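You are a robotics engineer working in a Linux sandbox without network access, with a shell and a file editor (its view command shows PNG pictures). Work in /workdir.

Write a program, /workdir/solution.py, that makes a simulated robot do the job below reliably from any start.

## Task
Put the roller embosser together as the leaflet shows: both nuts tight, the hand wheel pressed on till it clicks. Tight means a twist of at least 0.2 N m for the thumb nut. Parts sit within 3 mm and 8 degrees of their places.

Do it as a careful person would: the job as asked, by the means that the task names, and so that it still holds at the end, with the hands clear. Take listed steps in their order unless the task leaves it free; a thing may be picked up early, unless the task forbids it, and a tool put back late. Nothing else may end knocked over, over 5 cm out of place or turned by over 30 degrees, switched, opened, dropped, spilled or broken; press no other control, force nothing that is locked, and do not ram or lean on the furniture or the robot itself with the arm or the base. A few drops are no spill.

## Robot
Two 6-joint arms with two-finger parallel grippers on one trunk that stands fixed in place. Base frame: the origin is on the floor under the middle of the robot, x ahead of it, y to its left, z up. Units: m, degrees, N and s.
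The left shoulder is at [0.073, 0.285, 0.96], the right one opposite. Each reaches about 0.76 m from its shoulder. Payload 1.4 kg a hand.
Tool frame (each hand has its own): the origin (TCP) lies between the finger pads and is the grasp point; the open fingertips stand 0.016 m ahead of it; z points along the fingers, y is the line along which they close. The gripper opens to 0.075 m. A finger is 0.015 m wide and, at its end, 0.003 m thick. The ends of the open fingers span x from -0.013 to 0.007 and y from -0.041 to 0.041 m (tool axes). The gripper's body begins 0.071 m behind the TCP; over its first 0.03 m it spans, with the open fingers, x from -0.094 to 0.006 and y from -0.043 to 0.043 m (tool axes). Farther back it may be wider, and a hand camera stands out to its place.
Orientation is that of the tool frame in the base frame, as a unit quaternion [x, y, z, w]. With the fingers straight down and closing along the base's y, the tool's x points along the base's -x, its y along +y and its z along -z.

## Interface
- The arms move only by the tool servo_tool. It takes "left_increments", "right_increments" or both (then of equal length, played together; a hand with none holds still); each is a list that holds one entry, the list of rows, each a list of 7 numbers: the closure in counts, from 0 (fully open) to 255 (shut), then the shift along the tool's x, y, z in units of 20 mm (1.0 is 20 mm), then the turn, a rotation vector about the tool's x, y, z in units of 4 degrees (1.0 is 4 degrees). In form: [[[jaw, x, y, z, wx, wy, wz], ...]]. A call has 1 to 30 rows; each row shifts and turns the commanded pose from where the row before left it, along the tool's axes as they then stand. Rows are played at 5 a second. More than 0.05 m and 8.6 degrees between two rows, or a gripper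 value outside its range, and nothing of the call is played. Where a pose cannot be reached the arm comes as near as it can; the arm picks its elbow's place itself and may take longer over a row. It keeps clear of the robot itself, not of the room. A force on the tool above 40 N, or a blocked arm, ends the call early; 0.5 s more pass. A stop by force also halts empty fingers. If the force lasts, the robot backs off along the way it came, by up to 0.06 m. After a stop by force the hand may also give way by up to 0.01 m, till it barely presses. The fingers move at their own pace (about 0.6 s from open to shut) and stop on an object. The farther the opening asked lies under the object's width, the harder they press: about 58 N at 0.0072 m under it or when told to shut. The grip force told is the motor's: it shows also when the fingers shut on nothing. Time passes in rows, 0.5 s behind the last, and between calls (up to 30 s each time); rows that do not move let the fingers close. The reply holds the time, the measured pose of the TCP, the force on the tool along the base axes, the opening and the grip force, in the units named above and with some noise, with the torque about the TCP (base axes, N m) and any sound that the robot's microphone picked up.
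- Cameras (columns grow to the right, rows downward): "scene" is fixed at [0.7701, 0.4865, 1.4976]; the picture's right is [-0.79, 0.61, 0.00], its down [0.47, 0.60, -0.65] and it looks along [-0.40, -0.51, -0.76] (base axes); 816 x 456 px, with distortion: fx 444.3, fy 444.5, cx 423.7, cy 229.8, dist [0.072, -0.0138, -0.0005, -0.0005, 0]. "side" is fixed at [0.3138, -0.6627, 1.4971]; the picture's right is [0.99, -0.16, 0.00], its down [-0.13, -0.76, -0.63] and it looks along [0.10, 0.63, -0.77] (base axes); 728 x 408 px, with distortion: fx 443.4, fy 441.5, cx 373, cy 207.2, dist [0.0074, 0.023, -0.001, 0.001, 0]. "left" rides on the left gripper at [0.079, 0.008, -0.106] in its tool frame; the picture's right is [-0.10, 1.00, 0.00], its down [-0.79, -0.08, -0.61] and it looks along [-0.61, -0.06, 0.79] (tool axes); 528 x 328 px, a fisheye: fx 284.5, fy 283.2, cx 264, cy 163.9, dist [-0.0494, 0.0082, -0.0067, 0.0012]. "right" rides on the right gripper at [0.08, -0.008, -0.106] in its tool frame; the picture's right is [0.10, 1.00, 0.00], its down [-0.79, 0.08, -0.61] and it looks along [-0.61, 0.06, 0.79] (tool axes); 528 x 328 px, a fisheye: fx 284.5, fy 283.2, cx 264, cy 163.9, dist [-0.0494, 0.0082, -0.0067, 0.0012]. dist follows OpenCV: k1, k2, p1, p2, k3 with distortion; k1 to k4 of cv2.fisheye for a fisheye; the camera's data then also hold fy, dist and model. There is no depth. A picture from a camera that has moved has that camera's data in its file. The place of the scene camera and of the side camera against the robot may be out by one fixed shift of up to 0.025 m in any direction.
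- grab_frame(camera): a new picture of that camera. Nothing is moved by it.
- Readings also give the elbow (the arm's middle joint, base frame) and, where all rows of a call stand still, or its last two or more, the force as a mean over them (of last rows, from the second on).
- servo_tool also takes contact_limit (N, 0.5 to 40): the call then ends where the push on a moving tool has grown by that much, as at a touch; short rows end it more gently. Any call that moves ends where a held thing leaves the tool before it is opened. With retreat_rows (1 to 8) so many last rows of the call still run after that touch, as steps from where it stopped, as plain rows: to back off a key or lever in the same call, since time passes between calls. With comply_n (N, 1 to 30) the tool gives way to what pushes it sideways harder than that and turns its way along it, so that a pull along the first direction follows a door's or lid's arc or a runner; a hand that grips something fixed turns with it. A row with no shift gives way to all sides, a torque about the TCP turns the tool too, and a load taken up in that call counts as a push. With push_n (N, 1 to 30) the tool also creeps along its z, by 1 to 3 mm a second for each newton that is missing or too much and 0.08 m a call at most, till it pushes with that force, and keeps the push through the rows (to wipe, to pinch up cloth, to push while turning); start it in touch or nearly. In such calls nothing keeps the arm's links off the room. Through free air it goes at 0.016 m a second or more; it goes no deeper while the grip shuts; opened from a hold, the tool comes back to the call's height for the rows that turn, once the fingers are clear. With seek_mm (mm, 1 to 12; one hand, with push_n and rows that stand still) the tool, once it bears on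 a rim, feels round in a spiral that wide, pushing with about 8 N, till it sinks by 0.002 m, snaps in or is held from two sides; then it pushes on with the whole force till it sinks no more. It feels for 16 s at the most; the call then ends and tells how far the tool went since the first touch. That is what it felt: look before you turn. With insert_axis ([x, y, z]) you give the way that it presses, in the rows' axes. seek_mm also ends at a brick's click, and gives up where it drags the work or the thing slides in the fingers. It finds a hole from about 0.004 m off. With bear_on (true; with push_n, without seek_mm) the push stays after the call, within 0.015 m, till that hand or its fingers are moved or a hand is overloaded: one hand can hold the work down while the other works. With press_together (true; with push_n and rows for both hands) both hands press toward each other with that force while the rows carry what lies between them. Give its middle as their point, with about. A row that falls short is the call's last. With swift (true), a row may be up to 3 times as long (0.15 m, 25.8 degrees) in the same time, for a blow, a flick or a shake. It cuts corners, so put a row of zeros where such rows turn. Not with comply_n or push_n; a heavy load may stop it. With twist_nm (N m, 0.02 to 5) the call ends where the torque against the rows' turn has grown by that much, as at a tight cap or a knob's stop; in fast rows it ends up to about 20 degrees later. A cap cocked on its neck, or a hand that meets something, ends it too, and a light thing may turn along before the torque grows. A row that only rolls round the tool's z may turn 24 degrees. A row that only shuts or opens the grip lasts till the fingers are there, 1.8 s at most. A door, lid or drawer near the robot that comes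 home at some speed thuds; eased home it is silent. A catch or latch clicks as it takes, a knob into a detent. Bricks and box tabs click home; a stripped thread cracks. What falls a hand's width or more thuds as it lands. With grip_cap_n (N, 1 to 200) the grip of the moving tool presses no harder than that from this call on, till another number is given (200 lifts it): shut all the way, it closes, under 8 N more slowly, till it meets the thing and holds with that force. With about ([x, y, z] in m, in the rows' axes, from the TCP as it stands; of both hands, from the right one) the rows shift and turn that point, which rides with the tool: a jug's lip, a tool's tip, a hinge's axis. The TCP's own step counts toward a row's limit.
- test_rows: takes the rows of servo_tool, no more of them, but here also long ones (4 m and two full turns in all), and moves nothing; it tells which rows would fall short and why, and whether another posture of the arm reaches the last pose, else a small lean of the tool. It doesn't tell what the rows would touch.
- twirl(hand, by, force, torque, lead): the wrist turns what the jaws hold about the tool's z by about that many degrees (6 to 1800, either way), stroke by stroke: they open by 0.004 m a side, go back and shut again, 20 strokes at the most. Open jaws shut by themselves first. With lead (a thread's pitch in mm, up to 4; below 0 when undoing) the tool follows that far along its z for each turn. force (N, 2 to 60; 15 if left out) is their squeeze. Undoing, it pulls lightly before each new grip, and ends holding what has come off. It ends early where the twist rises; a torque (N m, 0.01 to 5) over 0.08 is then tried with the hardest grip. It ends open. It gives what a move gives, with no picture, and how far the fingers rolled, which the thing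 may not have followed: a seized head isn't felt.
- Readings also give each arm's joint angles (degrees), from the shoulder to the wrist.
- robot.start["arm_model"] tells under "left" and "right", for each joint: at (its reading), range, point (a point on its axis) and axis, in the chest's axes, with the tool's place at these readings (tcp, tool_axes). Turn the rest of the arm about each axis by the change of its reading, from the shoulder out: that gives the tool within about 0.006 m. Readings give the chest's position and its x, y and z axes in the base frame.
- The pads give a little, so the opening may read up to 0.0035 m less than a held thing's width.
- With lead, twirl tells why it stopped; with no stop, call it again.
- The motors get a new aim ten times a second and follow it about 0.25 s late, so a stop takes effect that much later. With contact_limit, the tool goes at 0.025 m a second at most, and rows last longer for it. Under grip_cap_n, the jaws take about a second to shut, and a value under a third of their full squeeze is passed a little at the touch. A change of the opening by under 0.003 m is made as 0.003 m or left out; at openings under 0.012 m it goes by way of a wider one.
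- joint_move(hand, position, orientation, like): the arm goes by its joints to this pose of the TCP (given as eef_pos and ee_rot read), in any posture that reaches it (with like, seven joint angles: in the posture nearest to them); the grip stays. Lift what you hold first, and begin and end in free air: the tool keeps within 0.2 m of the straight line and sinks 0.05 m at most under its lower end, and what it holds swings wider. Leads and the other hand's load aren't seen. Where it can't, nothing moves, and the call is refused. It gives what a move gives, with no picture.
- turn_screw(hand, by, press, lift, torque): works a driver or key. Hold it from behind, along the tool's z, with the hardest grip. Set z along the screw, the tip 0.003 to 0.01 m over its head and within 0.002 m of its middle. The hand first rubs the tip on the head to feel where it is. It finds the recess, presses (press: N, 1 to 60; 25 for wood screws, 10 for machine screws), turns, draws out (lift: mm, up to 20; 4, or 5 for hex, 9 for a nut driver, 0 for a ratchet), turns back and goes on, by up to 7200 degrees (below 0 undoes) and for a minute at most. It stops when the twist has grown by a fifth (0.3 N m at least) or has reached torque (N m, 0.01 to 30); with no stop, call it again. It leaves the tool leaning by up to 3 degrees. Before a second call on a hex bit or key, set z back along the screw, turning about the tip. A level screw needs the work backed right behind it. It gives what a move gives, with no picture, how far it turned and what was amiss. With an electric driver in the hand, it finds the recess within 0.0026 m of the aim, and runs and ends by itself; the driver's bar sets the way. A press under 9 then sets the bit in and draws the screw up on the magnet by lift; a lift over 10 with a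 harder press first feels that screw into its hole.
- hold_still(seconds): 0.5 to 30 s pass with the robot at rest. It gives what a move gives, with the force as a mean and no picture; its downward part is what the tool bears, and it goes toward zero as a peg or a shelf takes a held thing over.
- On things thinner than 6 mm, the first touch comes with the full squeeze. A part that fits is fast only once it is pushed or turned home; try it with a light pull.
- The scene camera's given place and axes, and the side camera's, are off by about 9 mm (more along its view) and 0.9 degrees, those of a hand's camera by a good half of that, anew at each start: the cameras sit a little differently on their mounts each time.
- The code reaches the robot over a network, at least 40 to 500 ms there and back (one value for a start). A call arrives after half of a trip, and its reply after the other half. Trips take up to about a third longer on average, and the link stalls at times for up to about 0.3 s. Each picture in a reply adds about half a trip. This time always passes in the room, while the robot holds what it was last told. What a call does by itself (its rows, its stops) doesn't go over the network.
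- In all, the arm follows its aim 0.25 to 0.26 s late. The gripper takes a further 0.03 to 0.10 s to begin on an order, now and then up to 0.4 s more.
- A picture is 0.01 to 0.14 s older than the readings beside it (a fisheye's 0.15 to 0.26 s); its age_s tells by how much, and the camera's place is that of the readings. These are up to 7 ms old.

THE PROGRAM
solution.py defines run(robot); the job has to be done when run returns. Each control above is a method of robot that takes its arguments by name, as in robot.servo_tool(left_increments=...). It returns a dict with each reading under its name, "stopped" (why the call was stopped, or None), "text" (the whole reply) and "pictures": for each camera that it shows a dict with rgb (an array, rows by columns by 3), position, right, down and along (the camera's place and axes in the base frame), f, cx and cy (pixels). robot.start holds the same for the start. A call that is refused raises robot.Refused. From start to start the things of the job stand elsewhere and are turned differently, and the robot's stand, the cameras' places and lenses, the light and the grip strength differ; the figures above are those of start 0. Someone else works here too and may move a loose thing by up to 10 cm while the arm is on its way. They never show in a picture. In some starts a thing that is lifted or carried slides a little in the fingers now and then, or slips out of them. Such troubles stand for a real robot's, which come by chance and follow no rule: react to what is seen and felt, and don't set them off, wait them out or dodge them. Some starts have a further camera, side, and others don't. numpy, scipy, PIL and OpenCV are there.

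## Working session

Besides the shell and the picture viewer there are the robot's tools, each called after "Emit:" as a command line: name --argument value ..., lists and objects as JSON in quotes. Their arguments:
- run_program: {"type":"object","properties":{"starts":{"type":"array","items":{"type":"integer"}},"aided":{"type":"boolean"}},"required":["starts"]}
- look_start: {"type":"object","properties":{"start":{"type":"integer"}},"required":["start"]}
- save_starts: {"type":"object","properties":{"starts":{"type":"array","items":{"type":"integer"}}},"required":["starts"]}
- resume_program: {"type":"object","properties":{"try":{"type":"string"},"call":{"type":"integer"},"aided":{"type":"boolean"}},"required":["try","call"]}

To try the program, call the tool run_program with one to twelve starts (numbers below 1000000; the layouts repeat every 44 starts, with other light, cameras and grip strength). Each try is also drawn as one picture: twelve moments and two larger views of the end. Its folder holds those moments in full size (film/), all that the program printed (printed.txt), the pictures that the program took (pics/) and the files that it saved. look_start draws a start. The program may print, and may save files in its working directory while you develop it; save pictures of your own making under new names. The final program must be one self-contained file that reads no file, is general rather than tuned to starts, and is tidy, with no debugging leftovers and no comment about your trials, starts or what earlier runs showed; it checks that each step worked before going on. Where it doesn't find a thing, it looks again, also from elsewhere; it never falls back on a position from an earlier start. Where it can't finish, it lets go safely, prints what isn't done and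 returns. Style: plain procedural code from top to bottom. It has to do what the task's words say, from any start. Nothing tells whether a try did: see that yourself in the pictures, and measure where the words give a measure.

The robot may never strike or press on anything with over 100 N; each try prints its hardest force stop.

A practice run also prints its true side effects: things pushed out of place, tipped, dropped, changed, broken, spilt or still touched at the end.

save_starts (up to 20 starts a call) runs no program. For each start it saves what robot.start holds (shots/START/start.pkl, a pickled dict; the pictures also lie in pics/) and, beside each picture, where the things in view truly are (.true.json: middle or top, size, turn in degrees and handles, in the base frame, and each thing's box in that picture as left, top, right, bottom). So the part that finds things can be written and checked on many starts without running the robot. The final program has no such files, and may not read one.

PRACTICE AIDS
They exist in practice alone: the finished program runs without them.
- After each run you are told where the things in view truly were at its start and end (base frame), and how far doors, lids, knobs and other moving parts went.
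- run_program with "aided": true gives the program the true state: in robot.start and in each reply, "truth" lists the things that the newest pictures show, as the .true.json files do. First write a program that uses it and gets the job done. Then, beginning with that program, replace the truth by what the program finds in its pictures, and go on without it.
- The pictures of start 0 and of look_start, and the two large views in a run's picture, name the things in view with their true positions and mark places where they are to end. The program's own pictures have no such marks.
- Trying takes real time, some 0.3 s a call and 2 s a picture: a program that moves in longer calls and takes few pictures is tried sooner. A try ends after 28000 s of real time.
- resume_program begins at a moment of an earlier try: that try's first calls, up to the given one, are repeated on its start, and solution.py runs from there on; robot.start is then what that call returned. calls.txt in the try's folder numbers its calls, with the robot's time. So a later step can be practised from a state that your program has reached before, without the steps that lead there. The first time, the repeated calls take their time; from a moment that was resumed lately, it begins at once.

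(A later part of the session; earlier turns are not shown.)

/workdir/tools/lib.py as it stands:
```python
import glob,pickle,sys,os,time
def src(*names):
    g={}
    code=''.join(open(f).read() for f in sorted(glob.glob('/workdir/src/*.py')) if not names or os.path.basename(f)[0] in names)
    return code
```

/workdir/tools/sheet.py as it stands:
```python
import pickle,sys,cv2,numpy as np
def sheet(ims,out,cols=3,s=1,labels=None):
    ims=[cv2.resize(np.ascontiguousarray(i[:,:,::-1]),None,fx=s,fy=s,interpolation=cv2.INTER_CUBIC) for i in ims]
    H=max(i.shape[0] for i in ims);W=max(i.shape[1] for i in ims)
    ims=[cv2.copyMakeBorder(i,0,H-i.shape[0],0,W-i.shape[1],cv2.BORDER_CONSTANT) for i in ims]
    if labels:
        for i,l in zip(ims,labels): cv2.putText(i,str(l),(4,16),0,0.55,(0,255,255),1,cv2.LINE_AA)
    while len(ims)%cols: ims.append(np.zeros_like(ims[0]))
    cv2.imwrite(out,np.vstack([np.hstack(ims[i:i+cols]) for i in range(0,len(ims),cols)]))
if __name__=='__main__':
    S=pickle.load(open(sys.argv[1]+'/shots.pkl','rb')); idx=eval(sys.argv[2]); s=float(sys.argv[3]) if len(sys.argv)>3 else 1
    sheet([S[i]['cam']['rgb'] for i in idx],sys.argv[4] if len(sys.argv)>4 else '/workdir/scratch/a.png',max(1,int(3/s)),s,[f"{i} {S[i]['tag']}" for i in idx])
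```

```bash
cd /workdir; cat src/j_survey.py; ls runs/048_start1027/pics | grep png | tr '\n' ' '; echo; ls runs/048_start1035/pics | grep png | tr '\n' ' '
```

```text
# ---------------------------------------------------------------- surveying the table

NEARLY_SHUT = 0.014
SURVEY_SPOTS = {"left": [(-50, 270), (140, 330), (80, 60), (-110, 60)],
                "right": [(-110, -80), (60, -170), (-70, -270), (150, -400), (20, -440), (-120, -430)]}


def raised_views(cell, swing):
    """A view from each hand, drawn in and swung outward by so many degrees."""
    ways = []
    for arm in cell["arms"]:
        arm["asked"] = NEARLY_SHUT
        way = through_joints(arm, park_joints(arm, swing))
        ways.append((arm, way + way[-1:]))
    play(cell, ways)
    return [take_view(cell, arm) for arm in cell["arms"]]


def first_views(cell):
    """The pictures of the start, and more till they tell how the cameras sit and where the mat is."""
    views = [make_view(arm, cell["robot"].start["pictures"][arm["hand"]], arm["opening"]) for arm in cell["arms"]]
    for swing in (20, 0, 35, -10):
        views += raised_views(cell, swing)
        for arm in cell["arms"]:
            own = [view for view in views if view["arm"] is arm]
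            find_mount(arm, own)
            find_white(arm, own)
        cell["mat"] = find_mat(views)
        if cell["mat"]:
            return views
    raise Trouble("the mat with the kit was not found")


def view_of(cell, arm, spot, distance, aside=0):
    park(cell, other_arm(cell, arm))
    if not arm["held"]:
        arm["asked"] = NEARLY_SHUT
    travel(cell, arm, viewpoint(cell, arm, spot, distance, aside)[0])
    return take_view(cell, arm)


def tour(cell, arm, aside=0):
    return [view_of(cell, arm, apply(cell["mat"]["pose"], (x * MM, y * MM, 0)), 0.29, aside) for x, y in SURVEY_SPOTS[arm["hand"]]]


def best_viewer(cell, spot):
    return min((arm for arm in cell["arms"] if not arm["held"]), key=lambda arm: np.linalg.norm(spot - arm["shoulder"]))


def fit_camera(view, things, others, reaches, enough):
    """Fits a view's camera and copies of the things in it, searching more widely unless they match well enough. Returns the copies."""
    start, best = view["camera"], None
    for width in (1, 2.5):
        view["camera"], copies = start, [dict(thing) for thing in things]
        search_camera(view, copies, copies + others, spread_of(2 * MM * width, 0.5 * width))
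        adjust([view], copies, reaches, copies + others, CAMERA_SPREAD * width ** 1.5)
        match = sum(thing["seen"] * thing["support"] for thing in copies) / sum(thing["seen"] for thing in copies)
        if not best or match > best[0] + 0.1:
            best = match, view["camera"], copies
        if match > enough:
            break
    _, view["camera"], copies = best
    return copies


def align(cell, view, doubted=None):
    """Fits a view's camera to the mat and to the parts that lie where they are known to."""
    known = [thing for thing in cell["things"] if thing is not doubted and not (thing["seat"] and doubted is cell["frame"])
             and np.linalg.norm(thing["pose"][:3, 3] - view["camera"][:3, 3]) < 0.33 + thing["shape"]["radius"]]
    fit_camera(view, [dict(thing, spread=spread_of(0.7 * MM, 0.5)) for thing in [cell["mat"]] + known], [], (3, 3, 2), 0.5)
    view["arm"]["beyond"] = gap(true_tool(view["arm"], view["read"]), view["camera"] @ inverse(view["arm"]["mount"]))


def prepare(cell, view):
    align(cell, view)
    study_colours(cell, view)
    return view


def missing(cell, kind):
    return COUNTS[kind] - sum(thing["kind"] == kind for thing in cell["things"])


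def accept(cell, views, thing):
    """Adds a part to those known, if it is borne out and in no other's place. Returns whether it did."""
    if not thing or thing["seen"] < 150 or not convincing(thing):
        return False
    beyond_doubt = thing["distinct"] * min(thing["seen"] / 300, 1) > 0.25
    if any(overlap(thing, other) > (0.2 if beyond_doubt else 0.04) for other in cell["things"]):
        return False
    if not beyond_doubt and any(np.linalg.norm(place - thing["pose"][:3, 3]) < 0.025 for place in cell["mirages"]):
        return False
    if thing["kind"] in ("flower", "wheel") and thing["pose"][:3, 0] @ (cell["mat"]["pose"][:3, 1] - 2 * Z) > 0:
        thing["pose"] = thing["pose"] @ turn(Z, 180)
    cell["things"].append(thing)
    for view in views:
        cover(view, thing["shape"]["pieces"], thing["pose"], thing["shape"]["radius"])
    return True


def follow_clue(cell, views, kind, clue, closer_looks):
    """Tries the likely places for the missing parts of a kind, taking closer views of so many of them."""
    images, small = [clue(view, kind) for view in views], SHAPES[kind]["radius"] < 0.04
    for place, turns in likely_places(cell, views, images, kind, 2 * missing(cell, kind) + 3 + closer_looks):
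        taken = any(distance_to(thing["shape"]["pieces"], apply(inverse(thing["pose"]), [place + 0.01 * Z]))[0] < 0.004
                    for thing in cell["things"])
        if missing(cell, kind) and not taken:
            if closer_looks > 0:
                views.append(prepare(cell, view_of(cell, best_viewer(cell, place), place, 0.19 if small else 0.25, 30)))
                images.append(clue(views[-1], kind))
            thing = fit_at(cell, views, images, kind, place, turns, cell["things"], 0.02 if kind == "double" else 0.008)
            if not accept(cell, views, thing) and closer_looks > 0 and small and thing and thing["colour"] > -0.2:
                accept(cell, views, fit_at(cell, views, images, kind, place, propped(turns), cell["things"]))
            closer_looks -= 1


def find_parts(cell, views, kind, closer_looks=0):
    """Finds the missing parts of a kind in the views: by their colour and, if they are pale, by their edges."""
    for clue in (evidence, edge_evidence) if kind in PALE else (evidence,):
        if missing(cell, kind):
            follow_clue(cell, views, kind, clue, closer_looks)


def fit_together(cell, views):
    """Fits the mat, the parts, the cameras and the arms' errors to each other."""
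    mat, things = cell["mat"], cell["things"]
    mat["spread"] = spread_of(4 * MM, (0.001, 0.001, 2))
    for thing in things:
        level = np.abs(thing["pose"][2, :3]).max() > np.cos(np.radians(0.5)) and thing["kind"] != "bridge"
        thing["spread"] = spread_of(4 * MM, (0.1, 0.1, 4) if level else 4)
    for arm in cell["arms"]:
        arm["error"] = usual_error(arm)
    adjust(views, [mat] + things, (4, 4, 3, 2, 2, 2), things, CAMERA_SPREAD, cell["arms"])
    cell.update({kind: make_thing(kind, mat["pose"]) for kind in ("ground", "rests", "rim")})
    cell["leaflet"] = make_thing("leaflet", mat["pose"] @ LEAFLET_ON_MAT)


def study_views(cell, views):
    for arm in cell["arms"]:
        find_white(arm, [view for view in views if view["arm"] is arm])
    cell["mat"] = find_mat(views)
    align_with_mat(views, cell["mat"], cell["arms"])
    fit_together(cell, views)
    for view in views:
        study_colours(cell, view)
    for kind in COUNTS:
        find_parts(cell, views, kind)
        if kind in ("frame", "feed", "half", "nut"):
            for view in views:
                align(cell, view)
            fit_together(cell, views)
    for arm in cell["arms"]:
        arm["error weights"] = 0.5 * (arm["fit weights"] + arm["error weights"])


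def survey(cell):
    """Finds the mat and the parts, and learns by how much each arm's readings are out."""
    views = first_views(cell)
    for arm in cell["arms"]:
        views += tour(cell, arm)
    study_views(cell, views)
    for kind in COUNTS:
        if missing(cell, kind):
            find_parts(cell, views, kind, 3)
    cell["frame"] = the_frame(cell)


def the_frame(cell, near=None):
    """The frame among the known things; if it is missing, it is looked for."""
    if missing(cell, "frame"):
        search(cell, "frame", near)
    if missing(cell, "frame"):
        raise Trouble("the frame was not found")
    return next(thing for thing in cell["things"] if thing["kind"] == "frame")


def loose_parts(cell):
    return [thing for thing in cell["things"] if thing["kind"] != "frame" and not thing["seat"]]


def among(thing, things):
    return any(other is thing for other in things)


def forget(cell, thing):
    cell["things"] = [other for other in cell["things"] if other is not thing]


def find_again(cell, views, kind):
    """Finds the missing parts of a kind in the views, and first those that the views show to have been moved."""
    moved = []
    for thing in loose_parts(cell):
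        nearest = sorted(views, key=lambda view: apart(view["camera"], thing["pose"])[0])[:3]
        others = [other for other in cell["things"] if other is not thing]
        kept = make_thing(thing["kind"], thing["pose"], spread_of(MM, 1))
        pushed = make_thing(thing["kind"], thing["pose"], spread_of((4 * MM, 4 * MM, 0.5 * MM), (0.5, 0.5, 5)))
        search_thing(nearest, pushed, others)
        for guess in (kept, pushed):
            adjust(nearest, [guess], (3, 2, 2), others)
        if pushed["seen"] > 150 and pushed["support"] > max(kept["support"] + 0.08, LEAST_SUPPORT[thing["kind"]]):
            thing["pose"] = pushed["pose"]
        elif kept["seen"] > 150 and kept["support"] < 0.8 * LEAST_SUPPORT[thing["kind"]]:
            forget(cell, thing)
            moved.append(thing["kind"])
    for view in views:
        study_colours(cell, view)
    for one in COUNTS:
        if one == kind or one in moved:
            find_parts(cell, views, one)


def search(cell, kind, near=None):
    """Looks for a missing part: round the place where it was, then over the whole table, each time from other sides."""
    for aside in (0, 40, -40):
        views = []
        if near is not None:
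            views += [prepare(cell, view_of(cell, best_viewer(cell, near), near + offset * Y, 0.3, aside)) for offset in (0.04, -0.04)]
            find_again(cell, views, kind)
        if missing(cell, kind):
            views += [prepare(cell, view) for arm in cell["arms"] if not arm["held"] for view in tour(cell, arm, aside)]
            find_again(cell, views, kind)
        if missing(cell, kind):
            find_parts(cell, views, kind, 4)
        if not missing(cell, kind):
            return
        cell["mirages"] = []
000_left.png 000_right.png 000_scene.png 000_side.png 002_left.png 003_right.png 006_left.png 008_left.png 011_left.png 013_left.png 017_right.png 020_right.png 022_right.png 025_right.png 027_right.png 030_right.png 033_right.png 050_left.png 054_right.png 064_right.png 081_right.png 084_right.png 093_right.png 108_right.png 112_left.png 119_left.png 122_left.png 126_left.png 138_left.png 151_left.png 166_left.png 170_right.png 180_right.png 193_right.png 195_right.png 204_right.png 216_right.png 219_right.png 235_right.png 245_right.png 259_right.png 273_right.png 293_right.png 296_right.png 298_right.png 301_left.png 303_left.png 305_left.png 308_left.png 310_left.png 312_left.png 315_right.png 317_right.png 319_right.png 322_right.png 324_right.png 326_right.png 329_left.png 331_left.png 334_left.png 336_left.png 338_left.png 340_left.png 342_left.png 344_left.png 347_left.png 349_left.png 351_left.png 353_left.png 355_left.png 357_left.png 360_right.png 363_right.png 365_right.png 367_right.png 369_right.png 371_right.png 374_left.png 377_left.png 379_left.png 381_left.png 383_left.png 385_left.png 388_right.png 391_right.png 394_left.png 396_left.png 398_left.png 400_left.png 402_left.png 404_left.png 408_right.png 410_right.png 412_right.png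 414_right.png 416_right.png 418_right.png 421_left.png 424_left.png 426_left.png 428_left.png 430_left.png 432_left.png 434_left.png 436_left.png 438_left.png 441_left.png 443_left.png 445_left.png 448_right.png 450_right.png 452_right.png 454_right.png 456_right.png 458_right.png 462_left.png 464_left.png 466_left.png 468_left.png 470_left.png 472_left.png 474_left.png 476_left.png 479_left.png 481_left.png 483_left.png 485_left.png 488_right.png 490_right.png 492_right.png 494_right.png 496_right.png 498_right.png 502_left.png 504_left.png 507_right.png 510_left.png 512_left.png 515_right.png 518_left.png 521_right.png 525_left.png 527_left.png 529_left.png 531_left.png 534_right.png 536_right.png 538_right.png 540_right.png 542_right.png 544_right.png 548_left.png 550_left.png 552_left.png 554_left.png 556_left.png 558_left.png 560_left.png 562_left.png 
000_left.png 000_right.png 000_scene.png 000_side.png 002_left.png 003_right.png 006_left.png 008_left.png 010_left.png 013_left.png 017_right.png 019_right.png 021_right.png 024_right.png 026_right.png 028_right.png 032_left.png 047_left.png 051_right.png 053_right.png 064_right.png 079_right.png 082_right.png 090_right.png 1000_right.png 1002_right.png 1004_right.png 1007_left.png 1009_left.png 1011_left.png 1013_left.png 1015_left.png 1017_left.png 1019_left.png 1021_left.png 1023_left.png 1025_left.png 1028_right.png 1030_right.png 1032_right.png 1035_right.png 1037_right.png 1039_right.png 103_right.png 1042_left.png 1044_left.png 1046_left.png 1048_left.png 1050_left.png 1052_left.png 1054_left.png 1056_left.png 1059_right.png 1061_right.png 1063_right.png 1065_right.png 1067_right.png 1069_right.png 1072_left.png 1074_left.png 1076_left.png 1078_left.png 107_left.png 1080_left.png 1082_left.png 1086_right.png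 1089_left.png 1091_left.png 1093_left.png 1095_left.png 1097_left.png 1099_left.png 1102_right.png 1104_right.png 1106_right.png 1108_right.png 1110_right.png 1112_right.png 1115_left.png 1117_left.png 1119_left.png 1121_left.png 1123_left.png 1125_left.png 1128_right.png 1131_left.png 1133_left.png 1136_left.png 1138_left.png 1140_left.png 1142_left.png 1145_right.png 1147_right.png 1149_right.png 114_left.png 1151_right.png 1153_right.png 1155_right.png 1158_left.png 1160_left.png 1162_left.png 1164_left.png 1166_left.png 1168_left.png 1170_left.png 1172_left.png 1174_left.png 1176_left.png 1179_right.png 1181_right.png 1183_right.png 1185_right.png 1187_right.png 1189_right.png 118_left.png 1192_left.png 1195_left.png 1197_left.png 1199_left.png 1201_left.png 1203_left.png 1205_left.png 1207_left.png 1210_right.png 1212_right.png 1214_right.png 1216_right.png 1218_right.png 1220_right.png 1223_left.png 1225_left.png 1227_left.png 1229_left.png 1231_left.png 1233_left.png 1235_left.png 1237_left.png 1239_left.png 1241_left.png 1244_right.png 1246_right.png 1248_right.png 1250_right.png 1252_right.png 1254_right.png 1257_left.png 1260_left.png 1262_left.png 1264_left.png 1266_left.png 1268_left.png 1270_left.png 1272_left.png 1275_right.png 1277_right.png 1279_right.png 1281_right.png 1283_right.png 1285_right.png 1288_left.png 1290_left.png 1292_left.png 1294_left.png 1296_left.png 1298_left.png 1300_left.png 1302_left.png 1304_left.png 1306_left.png 1309_right.png 130_left.png 1311_right.png 1313_right.png 1315_right.png 1317_right.png 1319_right.png 1321_right.png 1325_left.png 1327_left.png 1329_left.png 1331_left.png 1333_left.png 1335_left.png 1338_right.png 1340_right.png 1342_right.png 1344_right.png 1346_right.png 1348_right.png 134_right.png 1351_left.png 1353_left.png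 1355_left.png 1357_left.png 1359_left.png 1361_left.png 1363_left.png 1365_left.png 1367_left.png 1369_left.png 1372_right.png 1374_right.png 1376_right.png 1378_right.png 1380_right.png 1382_right.png 1385_left.png 1387_left.png 1389_left.png 1391_left.png 1394_left.png 1396_left.png 1398_left.png 1401_right.png 1403_right.png 1405_right.png 1407_right.png 1409_right.png 1411_right.png 1414_left.png 1416_left.png 1418_left.png 141_right.png 1420_left.png 1422_left.png 1424_left.png 1427_right.png 1430_left.png 1432_left.png 1434_left.png 1436_left.png 1438_left.png 1440_left.png 1443_right.png 1445_right.png 1447_right.png 1449_right.png 1451_right.png 1453_right.png 1456_left.png 1458_left.png 1460_left.png 1462_left.png 1465_left.png 1467_left.png 1469_left.png 1471_left.png 1473_left.png 1475_left.png 1478_right.png 1480_right.png 1482_right.png 1484_right.png 1486_right.png 1488_right.png 1491_left.png 1493_left.png 1495_left.png 1497_left.png 1499_left.png 1501_left.png 1503_left.png 1505_left.png 1508_right.png 1510_right.png 1512_right.png 1514_right.png 1516_right.png 1518_right.png 1521_left.png 1523_left.png 1525_left.png 1527_left.png 1529_left.png 1531_left.png 1533_left.png 1535_left.png 1537_left.png 1539_left.png 1543_right.png 1545_right.png 1547_right.png 1549_right.png 1551_right.png 1553_right.png 1556_left.png 155_right.png 159_left.png 169_left.png 185_left.png 187_left.png 194_left.png 197_left.png 207_left.png 211_right.png 218_right.png 232_right.png 236_left.png 245_left.png 258_left.png 260_left.png 262_left.png 265_left.png 272_left.png 283_left.png 285_left.png 287_left.png 289_left.png 295_left.png 307_left.png 309_left.png 311_left.png 314_left.png 321_left.png 332_left.png 335_left.png 337_left.png 339_left.png 345_left.png 357_left.png 359_left.png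 361_left.png 363_left.png 370_left.png 381_left.png 383_left.png 385_left.png 387_left.png 394_left.png 406_left.png 409_right.png 417_right.png 428_right.png 431_left.png 439_left.png 450_left.png 452_left.png 460_left.png 471_left.png 474_right.png 485_right.png 494_right.png 497_left.png 555_left.png 558_right.png 568_right.png 577_right.png 580_left.png 619_left.png 623_right.png 631_right.png 634_right.png 643_right.png 645_right.png 656_right.png 659_right.png 662_right.png 671_left.png 674_right.png 683_right.png 686_right.png 695_right.png 700_left.png 710_left.png 723_right.png 727_right.png 731_right.png 735_left.png 737_left.png 739_left.png 741_left.png 743_left.png 745_left.png 748_right.png 750_right.png 752_right.png 754_right.png 756_right.png 758_right.png 761_left.png 764_left.png 766_left.png 768_left.png 770_left.png 772_left.png 774_left.png 776_left.png 779_right.png 781_right.png 783_right.png 785_right.png 787_right.png 789_right.png 792_left.png 794_left.png 796_left.png 798_left.png 800_left.png 802_left.png 804_left.png 807_left.png 809_left.png 811_left.png 814_right.png 816_right.png 818_right.png 820_right.png 822_right.png 824_right.png 827_left.png 829_left.png 831_left.png 833_left.png 835_left.png 837_left.png 839_left.png 841_left.png 845_right.png 847_right.png 849_right.png 851_right.png 853_right.png 855_right.png 858_left.png 860_left.png 862_left.png 864_left.png 866_left.png 868_left.png 871_right.png 874_left.png 876_left.png 878_left.png 880_left.png 883_left.png 885_left.png 888_right.png 890_right.png 892_right.png 894_right.png 896_right.png 898_right.png 901_left.png 903_left.png 905_left.png 907_left.png 909_left.png 911_left.png 914_right.png 917_left.png 919_left.png 921_left.png 924_left.png 926_left.png 928_left.png 931_right.png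 933_right.png 935_right.png 937_right.png 939_right.png 941_right.png 944_left.png 946_left.png 948_left.png 950_left.png 952_left.png 954_left.png 956_left.png 958_left.png 960_left.png 962_left.png 965_right.png 967_right.png 969_right.png 971_right.png 973_right.png 975_right.png 978_right.png 981_left.png 983_left.png 985_left.png 987_left.png 989_left.png 991_left.png 994_right.png 996_right.png 998_right.png 
```

```bash
cd /workdir; cat tools/live.py; cat scratch/r1.py; sed -n '1,5p;760,860p' runs/048_start1035/calls.txt | tr '\n' ';'
```

```text
# helpers for test programs that run on the robot
import sys; sys.path[:0]=['/workdir/tools']
from lib import *
exec(compile(src(),'SRC','exec'))
from sheet import sheet
np.set_printoptions(suppress=True,precision=2,linewidth=200)
U=np.array([1000]*3+[57.3]*3)
NAME={'embosser frame':'frame','half bearing':'half','double bearing':'double','spring pad':'pad','rubber roller':'rubber','flower roller':'flower','top bridge':'bridge','feed plate':'feed','thumb nut':'nut','hand wheel':'wheel'}
G={'calls':0,'truth':None,'log':None}
def log(*a):
    if G['log'] is None: G['log']=open('log.txt','w')
    print(f"[{G['calls']}]",*a,file=G['log'],flush=True)
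class Proxy:
    def __init__(s,r): s.r=r;s.start=r.start;s.Refused=r.Refused;G.update(calls=0,log=None,moves=None,truth=r.start.get('truth'))
    def __getattr__(s,n):
        def call(**k):
            G['calls']+=1;r=getattr(s.r,n)(**k);G['last']=r
            if r.get('truth'): G['truth']=r['truth']
            if n=='servo_tool':
                for l in r['text'].split('\n'):
                    if not l.startswith(('time_s','left_','right_','left ','right ','chest','stopped','stops so far')) and l.strip(): log('NOTE',l[:200])
            if r.get('stopped'): log('STOPPED',n,r['stopped'])
            for l in r['text'].split('\n'):
                if n!='servo_tool' and any(w in l.lower() for w in('sound','heard','click','thud','crack')): log('HEARD',l[:200])
            return r
        return call
def state(cell,arm,tag=''):
    r=cell['reply'];h=arm['hand']
    log(tag,'lag',gap(arm['aim'],arm['read'])*U,'F',r.get(h+'_mean force',r[h+'_wrist_force']),'T',r[h+'_wrist_torque'],'w',arm['opening'],r['stopped'] or '')
def save(cell,name):
    c={k:v for k,v in cell.items() if k not in('robot','reply','grasps','blank view','rim')}
    sh=[(t,t.pop('shape')) for t in cell['things']+[cell[k] for k in('mat','ground','rests','leaflet')]]
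    pickle.dump((c,G['calls']),open(f'{name}.pkl','wb'))
    for t,s in sh: t['shape']=s
    log('SAVED',name)
def load(robot,path):
    c,n=pickle.load(open(path,'rb'))
    c['rim']=make_thing('rim',c['mat']['pose']);c.setdefault('mirages',[])
    for t in c['things']+[c[k] for k in('mat','ground','rests','leaflet')]: t['shape']=SHAPES[t['kind']]
    c.update(robot=robot,grasps={});c.setdefault('clicked',False)
    for t in c['things']:
        if t['kind'] in('flower','wheel') and not t['seat'] and t['pose'][1,0]>0: t['pose']=t['pose']@turn(Z,180)
    st=pickle.load(open('/workdir/shots/0/start.pkl','rb'))['pictures']['left'];c['blank view']={'rgb':st['rgb'],'lens':st}
    for t in c['things']: t.setdefault('unsure',False);t.setdefault('misses',0)
    for a in c['arms']: a.setdefault('shunned',[])
    if robot: G['calls']=n;take_in(c,robot.start)
    return c
def drawn(view,things,others=None,s=2,g=0.7):
    im=cv2.resize((255*(view['rgb']/255)**g).astype(np.uint8),None,fx=s,fy=s,interpolation=cv2.INTER_CUBIC)
    for t in things:
        e=edges_of(view,t,*visible_outline(view,t,things if others is None else others))
        for u in e['pixels']: cv2.circle(im,(int(((u[0]+.5)*s-.5)*16),int(((u[1]+.5)*s-.5)*16)),8,(0,255,255),-1,cv2.LINE_AA,4)
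    return im
def shot(cell,view,name,things=None):
    cv2.imwrite(f"{G['calls']:03d}_{name}.jpg",drawn(view,things or cell['things'],cell['things'])[:,:,::-1])
def raw(v): return dict(hand=v['arm']['hand'],rgb=v['rgb'],lens=v['lens'],read=v['read'],camera=v['camera'],opening=v['opening'],mount=v['arm']['mount'])
def true_in_frame(kind,near=None):
    T=G['truth'];F=[t for t in T if t['name']=='embosser frame']
    if F: G['F']=shift(*F[0]['centre'])@turn(Z,F[0]['yaw'])@shift(z=-.056)
    return [(apply(inverse(G['F']),t['centre']).round(4)*1000,t['tilt'],t['yaw'],[round(z*1000-749) for z in t['foot_top_z']]) for t in T if NAME.get(t['name'])==kind and np.linalg.norm(apply(inverse(G['F']),t['centre'])[:2])<.125]
def file_view(cell,path,opening):
    import json
    j=json.load(open(path+'.json'));j['rgb']=cv2.imread(path+'.png')[:,:,::-1].copy()
    return make_view(cell['arms'][path.endswith('right')],j,opening)
def crop(view,things,others=None,r=55,s=4):
    u=project(view['lens'],apply(inverse(view['camera']),things[0]['pose'][:3,3][None]))[0]
    return cv2.getRectSubPix(drawn(view,things,others,s),(2*r*s,2*r*s),(float(u[0]*s),float(u[1]*s)))
def brief(r): return ' | '.join(l for l in r['text'].split('\n') if not l.startswith(('left_','right_','left ','right ','chest')))
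exec(compile(open('/workdir/tools/hooks.py').read(),'HOOKS','exec'))
# replays recorded surveys (first pictures of runs) and lists every fit with whether it is true. usage: r1.py OUT RUNDIR...
import sys,glob,os; sys.path[:0]=['/workdir/tools']
import live
from live import *
live.log=lambda *a:None;L=live.__dict__
def replay(d):
    c=load(None,d+'/surveyed.pkl');T=pickle.load(open(sorted(glob.glob(d+'/*.view'))[0],'rb'))['truth']
    fs=[f[:-4] for f in sorted(glob.glob(d+'/pics/*.png')) if f.endswith(('left.png','right.png'))][:14]
    cell={'arms':c['arms'],'things':[],'mirages':[],'mat':None,'grasps':{}}
    for a in cell['arms']: a.update(error=usual_error(a),beyond=np.zeros(6),held=None);a['error weights']=first_error_weights(a)
    views=[file_view(cell,f,.075 if '000_' in f else .0145) for f in fs];rows=[]
    def fit(cell,views,images,kind,*a,f=L['fit_at']):
        t=f(cell,views,images,kind,*a)
        if t: rows.append(t)
        return t
    old,L['fit_at']=L['fit_at'],fit
    try: L['study_views'](cell,views)
    finally: L['fit_at']=old
    out=[]
    for t in rows:
        p=apply(t['pose'],{'frame':(0,0,.056),'rubber':(.0095,0,0)}.get(t['kind'],(0,0,0)))
        e=min([np.linalg.norm(p-u['centre']) for u in T if NAME.get(u['name'])==t['kind']]+[9])
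        out.append(dict(run=d[5:],kind=t['kind'],err=e,taken=among(t,cell['things']),at=(p*1000).round(),**{k:float(t[k]) for k in('distinct','colour','bare')},**t['first']))
    return out,[k for k in COUNTS if missing(cell,k)]
f0=L['appraise']
def appraise_(v,t,o): f0(v,t,o);t['first']=dict(seen=t['seen'],support=t['support'])
L['appraise']=appraise_
R=[]
for d in sys.argv[2:]:
    t=time.process_time();r,m=replay(d);R+=r
    bad=[(x['kind'],x['at'].tolist()) for x in r if x['taken'] and x['err']>.016]
    if m or bad: print(d,'missing',m,'false',bad,flush=True)
pickle.dump(R,open(sys.argv[1],'wb'))
1 2.5 s servo_tool;2 2.6 s grab_frame;3 2.8 s grab_frame;4 5.2 s servo_tool;5 5.3 s grab_frame;760 1196.0 s grab_frame;761 1197.9 s servo_tool;762 1198.0 s grab_frame;763 1200.5 s servo_tool;764 1200.6 s grab_frame;765 1202.3 s servo_tool;766 1202.4 s grab_frame;767 1204.3 s servo_tool;768 1204.4 s grab_frame;769 1210.9 s servo_tool;770 1213.3 s servo_tool;771 1213.5 s grab_frame;772 1226.0 s servo_tool;773 1226.1 s grab_frame;774 1230.0 s servo_tool;775 1230.1 s grab_frame;776 1232.1 s servo_tool;777 1232.2 s grab_frame;778 1236.1 s servo_tool;779 1236.2 s grab_frame;780 1238.1 s servo_tool;781 1238.2 s grab_frame;782 1240.7 s servo_tool;783 1240.8 s grab_frame;784 1242.8 s servo_tool;785 1242.9 s grab_frame;786 1246.2 s servo_tool;787 1249.7 s servo_tool;788 1249.9 s grab_frame;789 1252.0 s servo_tool;790 1252.1 s grab_frame;791 1254.0 s servo_tool;792 1254.1 s grab_frame;793 1256.3 s servo_tool;794 1256.4 s grab_frame;795 1258.1 s servo_tool;796 1258.2 s grab_frame;797 1260.0 s servo_tool;798 1260.1 s grab_frame;799 1265.6 s servo_tool;800 1268.0 s servo_tool;801 1268.1 s grab_frame;802 1270.3 s servo_tool;803 1270.4 s grab_frame;804 1272.9 s servo_tool;805 1273.0 s grab_frame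;806 1275.2 s servo_tool;807 1275.3 s grab_frame;808 1277.5 s servo_tool;809 1277.7 s grab_frame;810 1279.7 s servo_tool;811 1279.8 s grab_frame;812 1290.4 s servo_tool;813 1294.8 s servo_tool;814 1294.9 s grab_frame;815 1299.7 s servo_tool;816 1301.9 s servo_tool;817 1302.0 s grab_frame;818 1304.0 s servo_tool;819 1304.1 s grab_frame;820 1308.2 s servo_tool;821 1308.3 s grab_frame;822 1310.2 s servo_tool;823 1310.3 s grab_frame;824 1312.8 s servo_tool;825 1312.9 s grab_frame;826 1314.8 s servo_tool;827 1314.9 s grab_frame;828 1318.2 s servo_tool;829 1321.5 s servo_tool;830 1321.6 s grab_frame;831 1323.7 s servo_tool;832 1323.8 s grab_frame;833 1325.7 s servo_tool;834 1325.8 s grab_frame;835 1327.9 s servo_tool;836 1328.0 s grab_frame;837 1329.7 s servo_tool;838 1329.8 s grab_frame;839 1331.5 s servo_tool;840 1331.6 s grab_frame;841 1337.4 s servo_tool;842 1339.9 s servo_tool;843 1340.1 s grab_frame;844 1342.4 s servo_tool;845 1342.5 s grab_frame;846 1345.0 s servo_tool;847 1345.1 s grab_frame;848 1347.0 s servo_tool;849 1347.1 s grab_frame;850 1349.7 s servo_tool;851 1349.7 s grab_frame;852 1351.7 s servo_tool;853 1351.8 s grab_frame;854 1363.4 s servo_tool;855 1367.9 s servo_tool;856 1368.0 s grab_frame;857 1372.5 s servo_tool;858 1374.7 s servo_tool;859 1374.8 s grab_frame;860 1376.8 s servo_tool;
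```

```bash
cd /workdir; cat > scratch/mont.py <<'E'
import sys,cv2,numpy as np
d,out,cols=sys.argv[1],sys.argv[2],int(sys.argv[3]);ims=[]
import glob
for n in sys.argv[4:]:
    f=glob.glob(f'{d}/pics/{n}_*.png')[0];im=cv2.imread(f);im=(255*(im/255)**.7).astype(np.uint8)
    cv2.putText(im,n,(5,20),0,.7,(0,255,255),2);ims.append(im)
while len(ims)%cols: ims.append(ims[0]*0)
cv2.imwrite(out,np.vstack([np.hstack(ims[i:i+cols]) for i in range(0,len(ims),cols)]))
E
python scratch/mont.py runs/048_start1035 scratch/m1.png 3 671 674 683 686 695 700 710 723 727 731 735 737; python scratch/mont.py runs/048_start1027 scratch/m2.png 3 235 245 259 273 293 296 298 301 303; sed -n '640,730p' runs/048_start1035/calls.txt | tr '\n' ';'; echo; sed -n '225,300p' runs/048_start1027/calls.txt | tr '\n' ';'
```

```text
640 1008.3 s servo_tool;641 1009.4 s servo_tool;642 1009.5 s grab_frame;643 1010.9 s servo_tool;644 1012.8 s servo_tool;645 1017.6 s servo_tool;646 1023.2 s servo_tool;647 1023.3 s grab_frame;648 1024.2 s servo_tool;649 1025.5 s servo_tool;650 1026.3 s servo_tool;651 1027.5 s servo_tool;652 1033.1 s servo_tool;653 1035.0 s servo_tool;654 1036.0 s servo_tool;655 1037.6 s servo_tool;656 1039.0 s servo_tool;657 1039.1 s grab_frame;658 1040.1 s servo_tool;659 1041.3 s servo_tool;660 1042.1 s servo_tool;661 1043.3 s servo_tool;662 1048.9 s servo_tool;663 1050.7 s servo_tool;664 1051.8 s servo_tool;665 1053.4 s servo_tool;666 1057.2 s servo_tool;667 1058.0 s servo_tool;668 1058.9 s servo_tool;669 1059.0 s grab_frame;670 1060.2 s servo_tool;671 1061.0 s servo_tool;672 1061.8 s servo_tool;673 1061.9 s grab_frame;674 1063.2 s servo_tool;675 1064.0 s servo_tool;676 1064.9 s servo_tool;677 1065.0 s grab_frame;678 1068.7 s servo_tool;679 1069.9 s servo_tool;680 1074.5 s servo_tool;681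 1074.7 s grab_frame;682 1076.5 s servo_tool;683 1076.7 s grab_frame;684 1080.3 s servo_tool;685 1080.4 s grab_frame;686 1082.3 s servo_tool;687 1082.4 s grab_frame;688 1084.9 s servo_tool;689 1085.0 s grab_frame;690 1086.9 s servo_tool;691 1087.0 s grab_frame;692 1090.1 s servo_tool;693 1093.3 s servo_tool;694 1093.4 s grab_frame;695 1095.5 s servo_tool;696 1095.7 s grab_frame;697 1097.5 s servo_tool;698 1097.7 s grab_frame;699 1100.0 s servo_tool;700 1100.1 s grab_frame;701 1101.8 s servo_tool;702 1101.9 s grab_frame;703 1103.6 s servo_tool;704 1103.7 s grab_frame;705 1108.6 s servo_tool;706 1111.0 s servo_tool;707 1111.2 s grab_frame;708 1122.4 s servo_tool;709 1122.5 s grab_frame;710 1126.3 s servo_tool;711 1126.5 s grab_frame;712 1128.4 s servo_tool;713 1128.5 s grab_frame;714 1132.2 s servo_tool;715 1132.3 s grab_frame;716 1134.2 s servo_tool;717 1134.3 s grab_frame;718 1136.8 s servo_tool;719 1136.9 s grab_frame;720 1138.8 s servo_tool;721 1138.9 s grab_frame;722 1142.0 s servo_tool;723 1145.2 s servo_tool;724 1145.3 s grab_frame;725 1147.5 s servo_tool;726 1147.5 s grab_frame;727 1149.4 s servo_tool;728 1149.5 s grab_frame;729 1151.7 s servo_tool;730 1151.8 s grab_frame;
225 391.3 s servo_tool;226 392.5 s servo_tool;227 393.7 s servo_tool;228 396.2 s servo_tool;229 397.8 s servo_tool;230 399.0 s servo_tool;231 401.5 s servo_tool;232 404.1 s servo_tool;233 406.7 s servo_tool;234 408.1 s servo_tool;235 409.4 s servo_tool;236 409.8 s grab_frame;237 411.4 s servo_tool;238 412.6 s servo_tool;239 413.7 s servo_tool;240 414.9 s servo_tool;241 416.1 s servo_tool;242 417.3 s servo_tool;243 418.4 s servo_tool;244 420.0 s servo_tool;245 421.2 s servo_tool;246 423.8 s servo_tool;247 426.3 s servo_tool;248 428.9 s servo_tool;249 431.7 s servo_tool;250 434.4 s servo_tool;251 437.2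 s servo_tool;252 438.6 s servo_tool;253 440.2 s servo_tool;254 443.8 s servo_tool;255 444.3 s grab_frame;256 447.5 s servo_tool;257 448.0 s grab_frame;258 452.2 s servo_tool;259 452.7 s grab_frame;260 457.8 s servo_tool;261 460.6 s servo_tool;262 461.1 s grab_frame;263 463.6 s servo_tool;264 464.0 s grab_frame;265 470.8 s servo_tool;266 471.3 s grab_frame;267 473.7 s servo_tool;268 474.2 s grab_frame;269 477.1 s servo_tool;270 477.5 s grab_frame;271 480.0 s servo_tool;272 480.5 s grab_frame;273 484.4 s servo_tool;274 488.0 s servo_tool;275 488.5 s grab_frame;276 491.1 s servo_tool;277 491.6 s grab_frame;278 494.1 s servo_tool;279 494.5 s grab_frame;280 497.4 s servo_tool;281 497.9 s grab_frame;282 500.1 s servo_tool;283 500.6 s grab_frame;284 503.1 s servo_tool;285 503.6 s grab_frame;286 514.2 s servo_tool;287 517.2 s servo_tool;288 517.7 s grab_frame;289 522.5 s servo_tool;290 523.0 s grab_frame;291 527.3 s servo_tool;292 527.8 s grab_frame;293 530.2 s servo_tool;294 530.7 s grab_frame;295 536.4 s servo_tool;296 536.9 s grab_frame;297 540.1 s servo_tool;298 540.5 s grab_frame;299 544.9 s servo_tool;300 545.4 s grab_frame;
```

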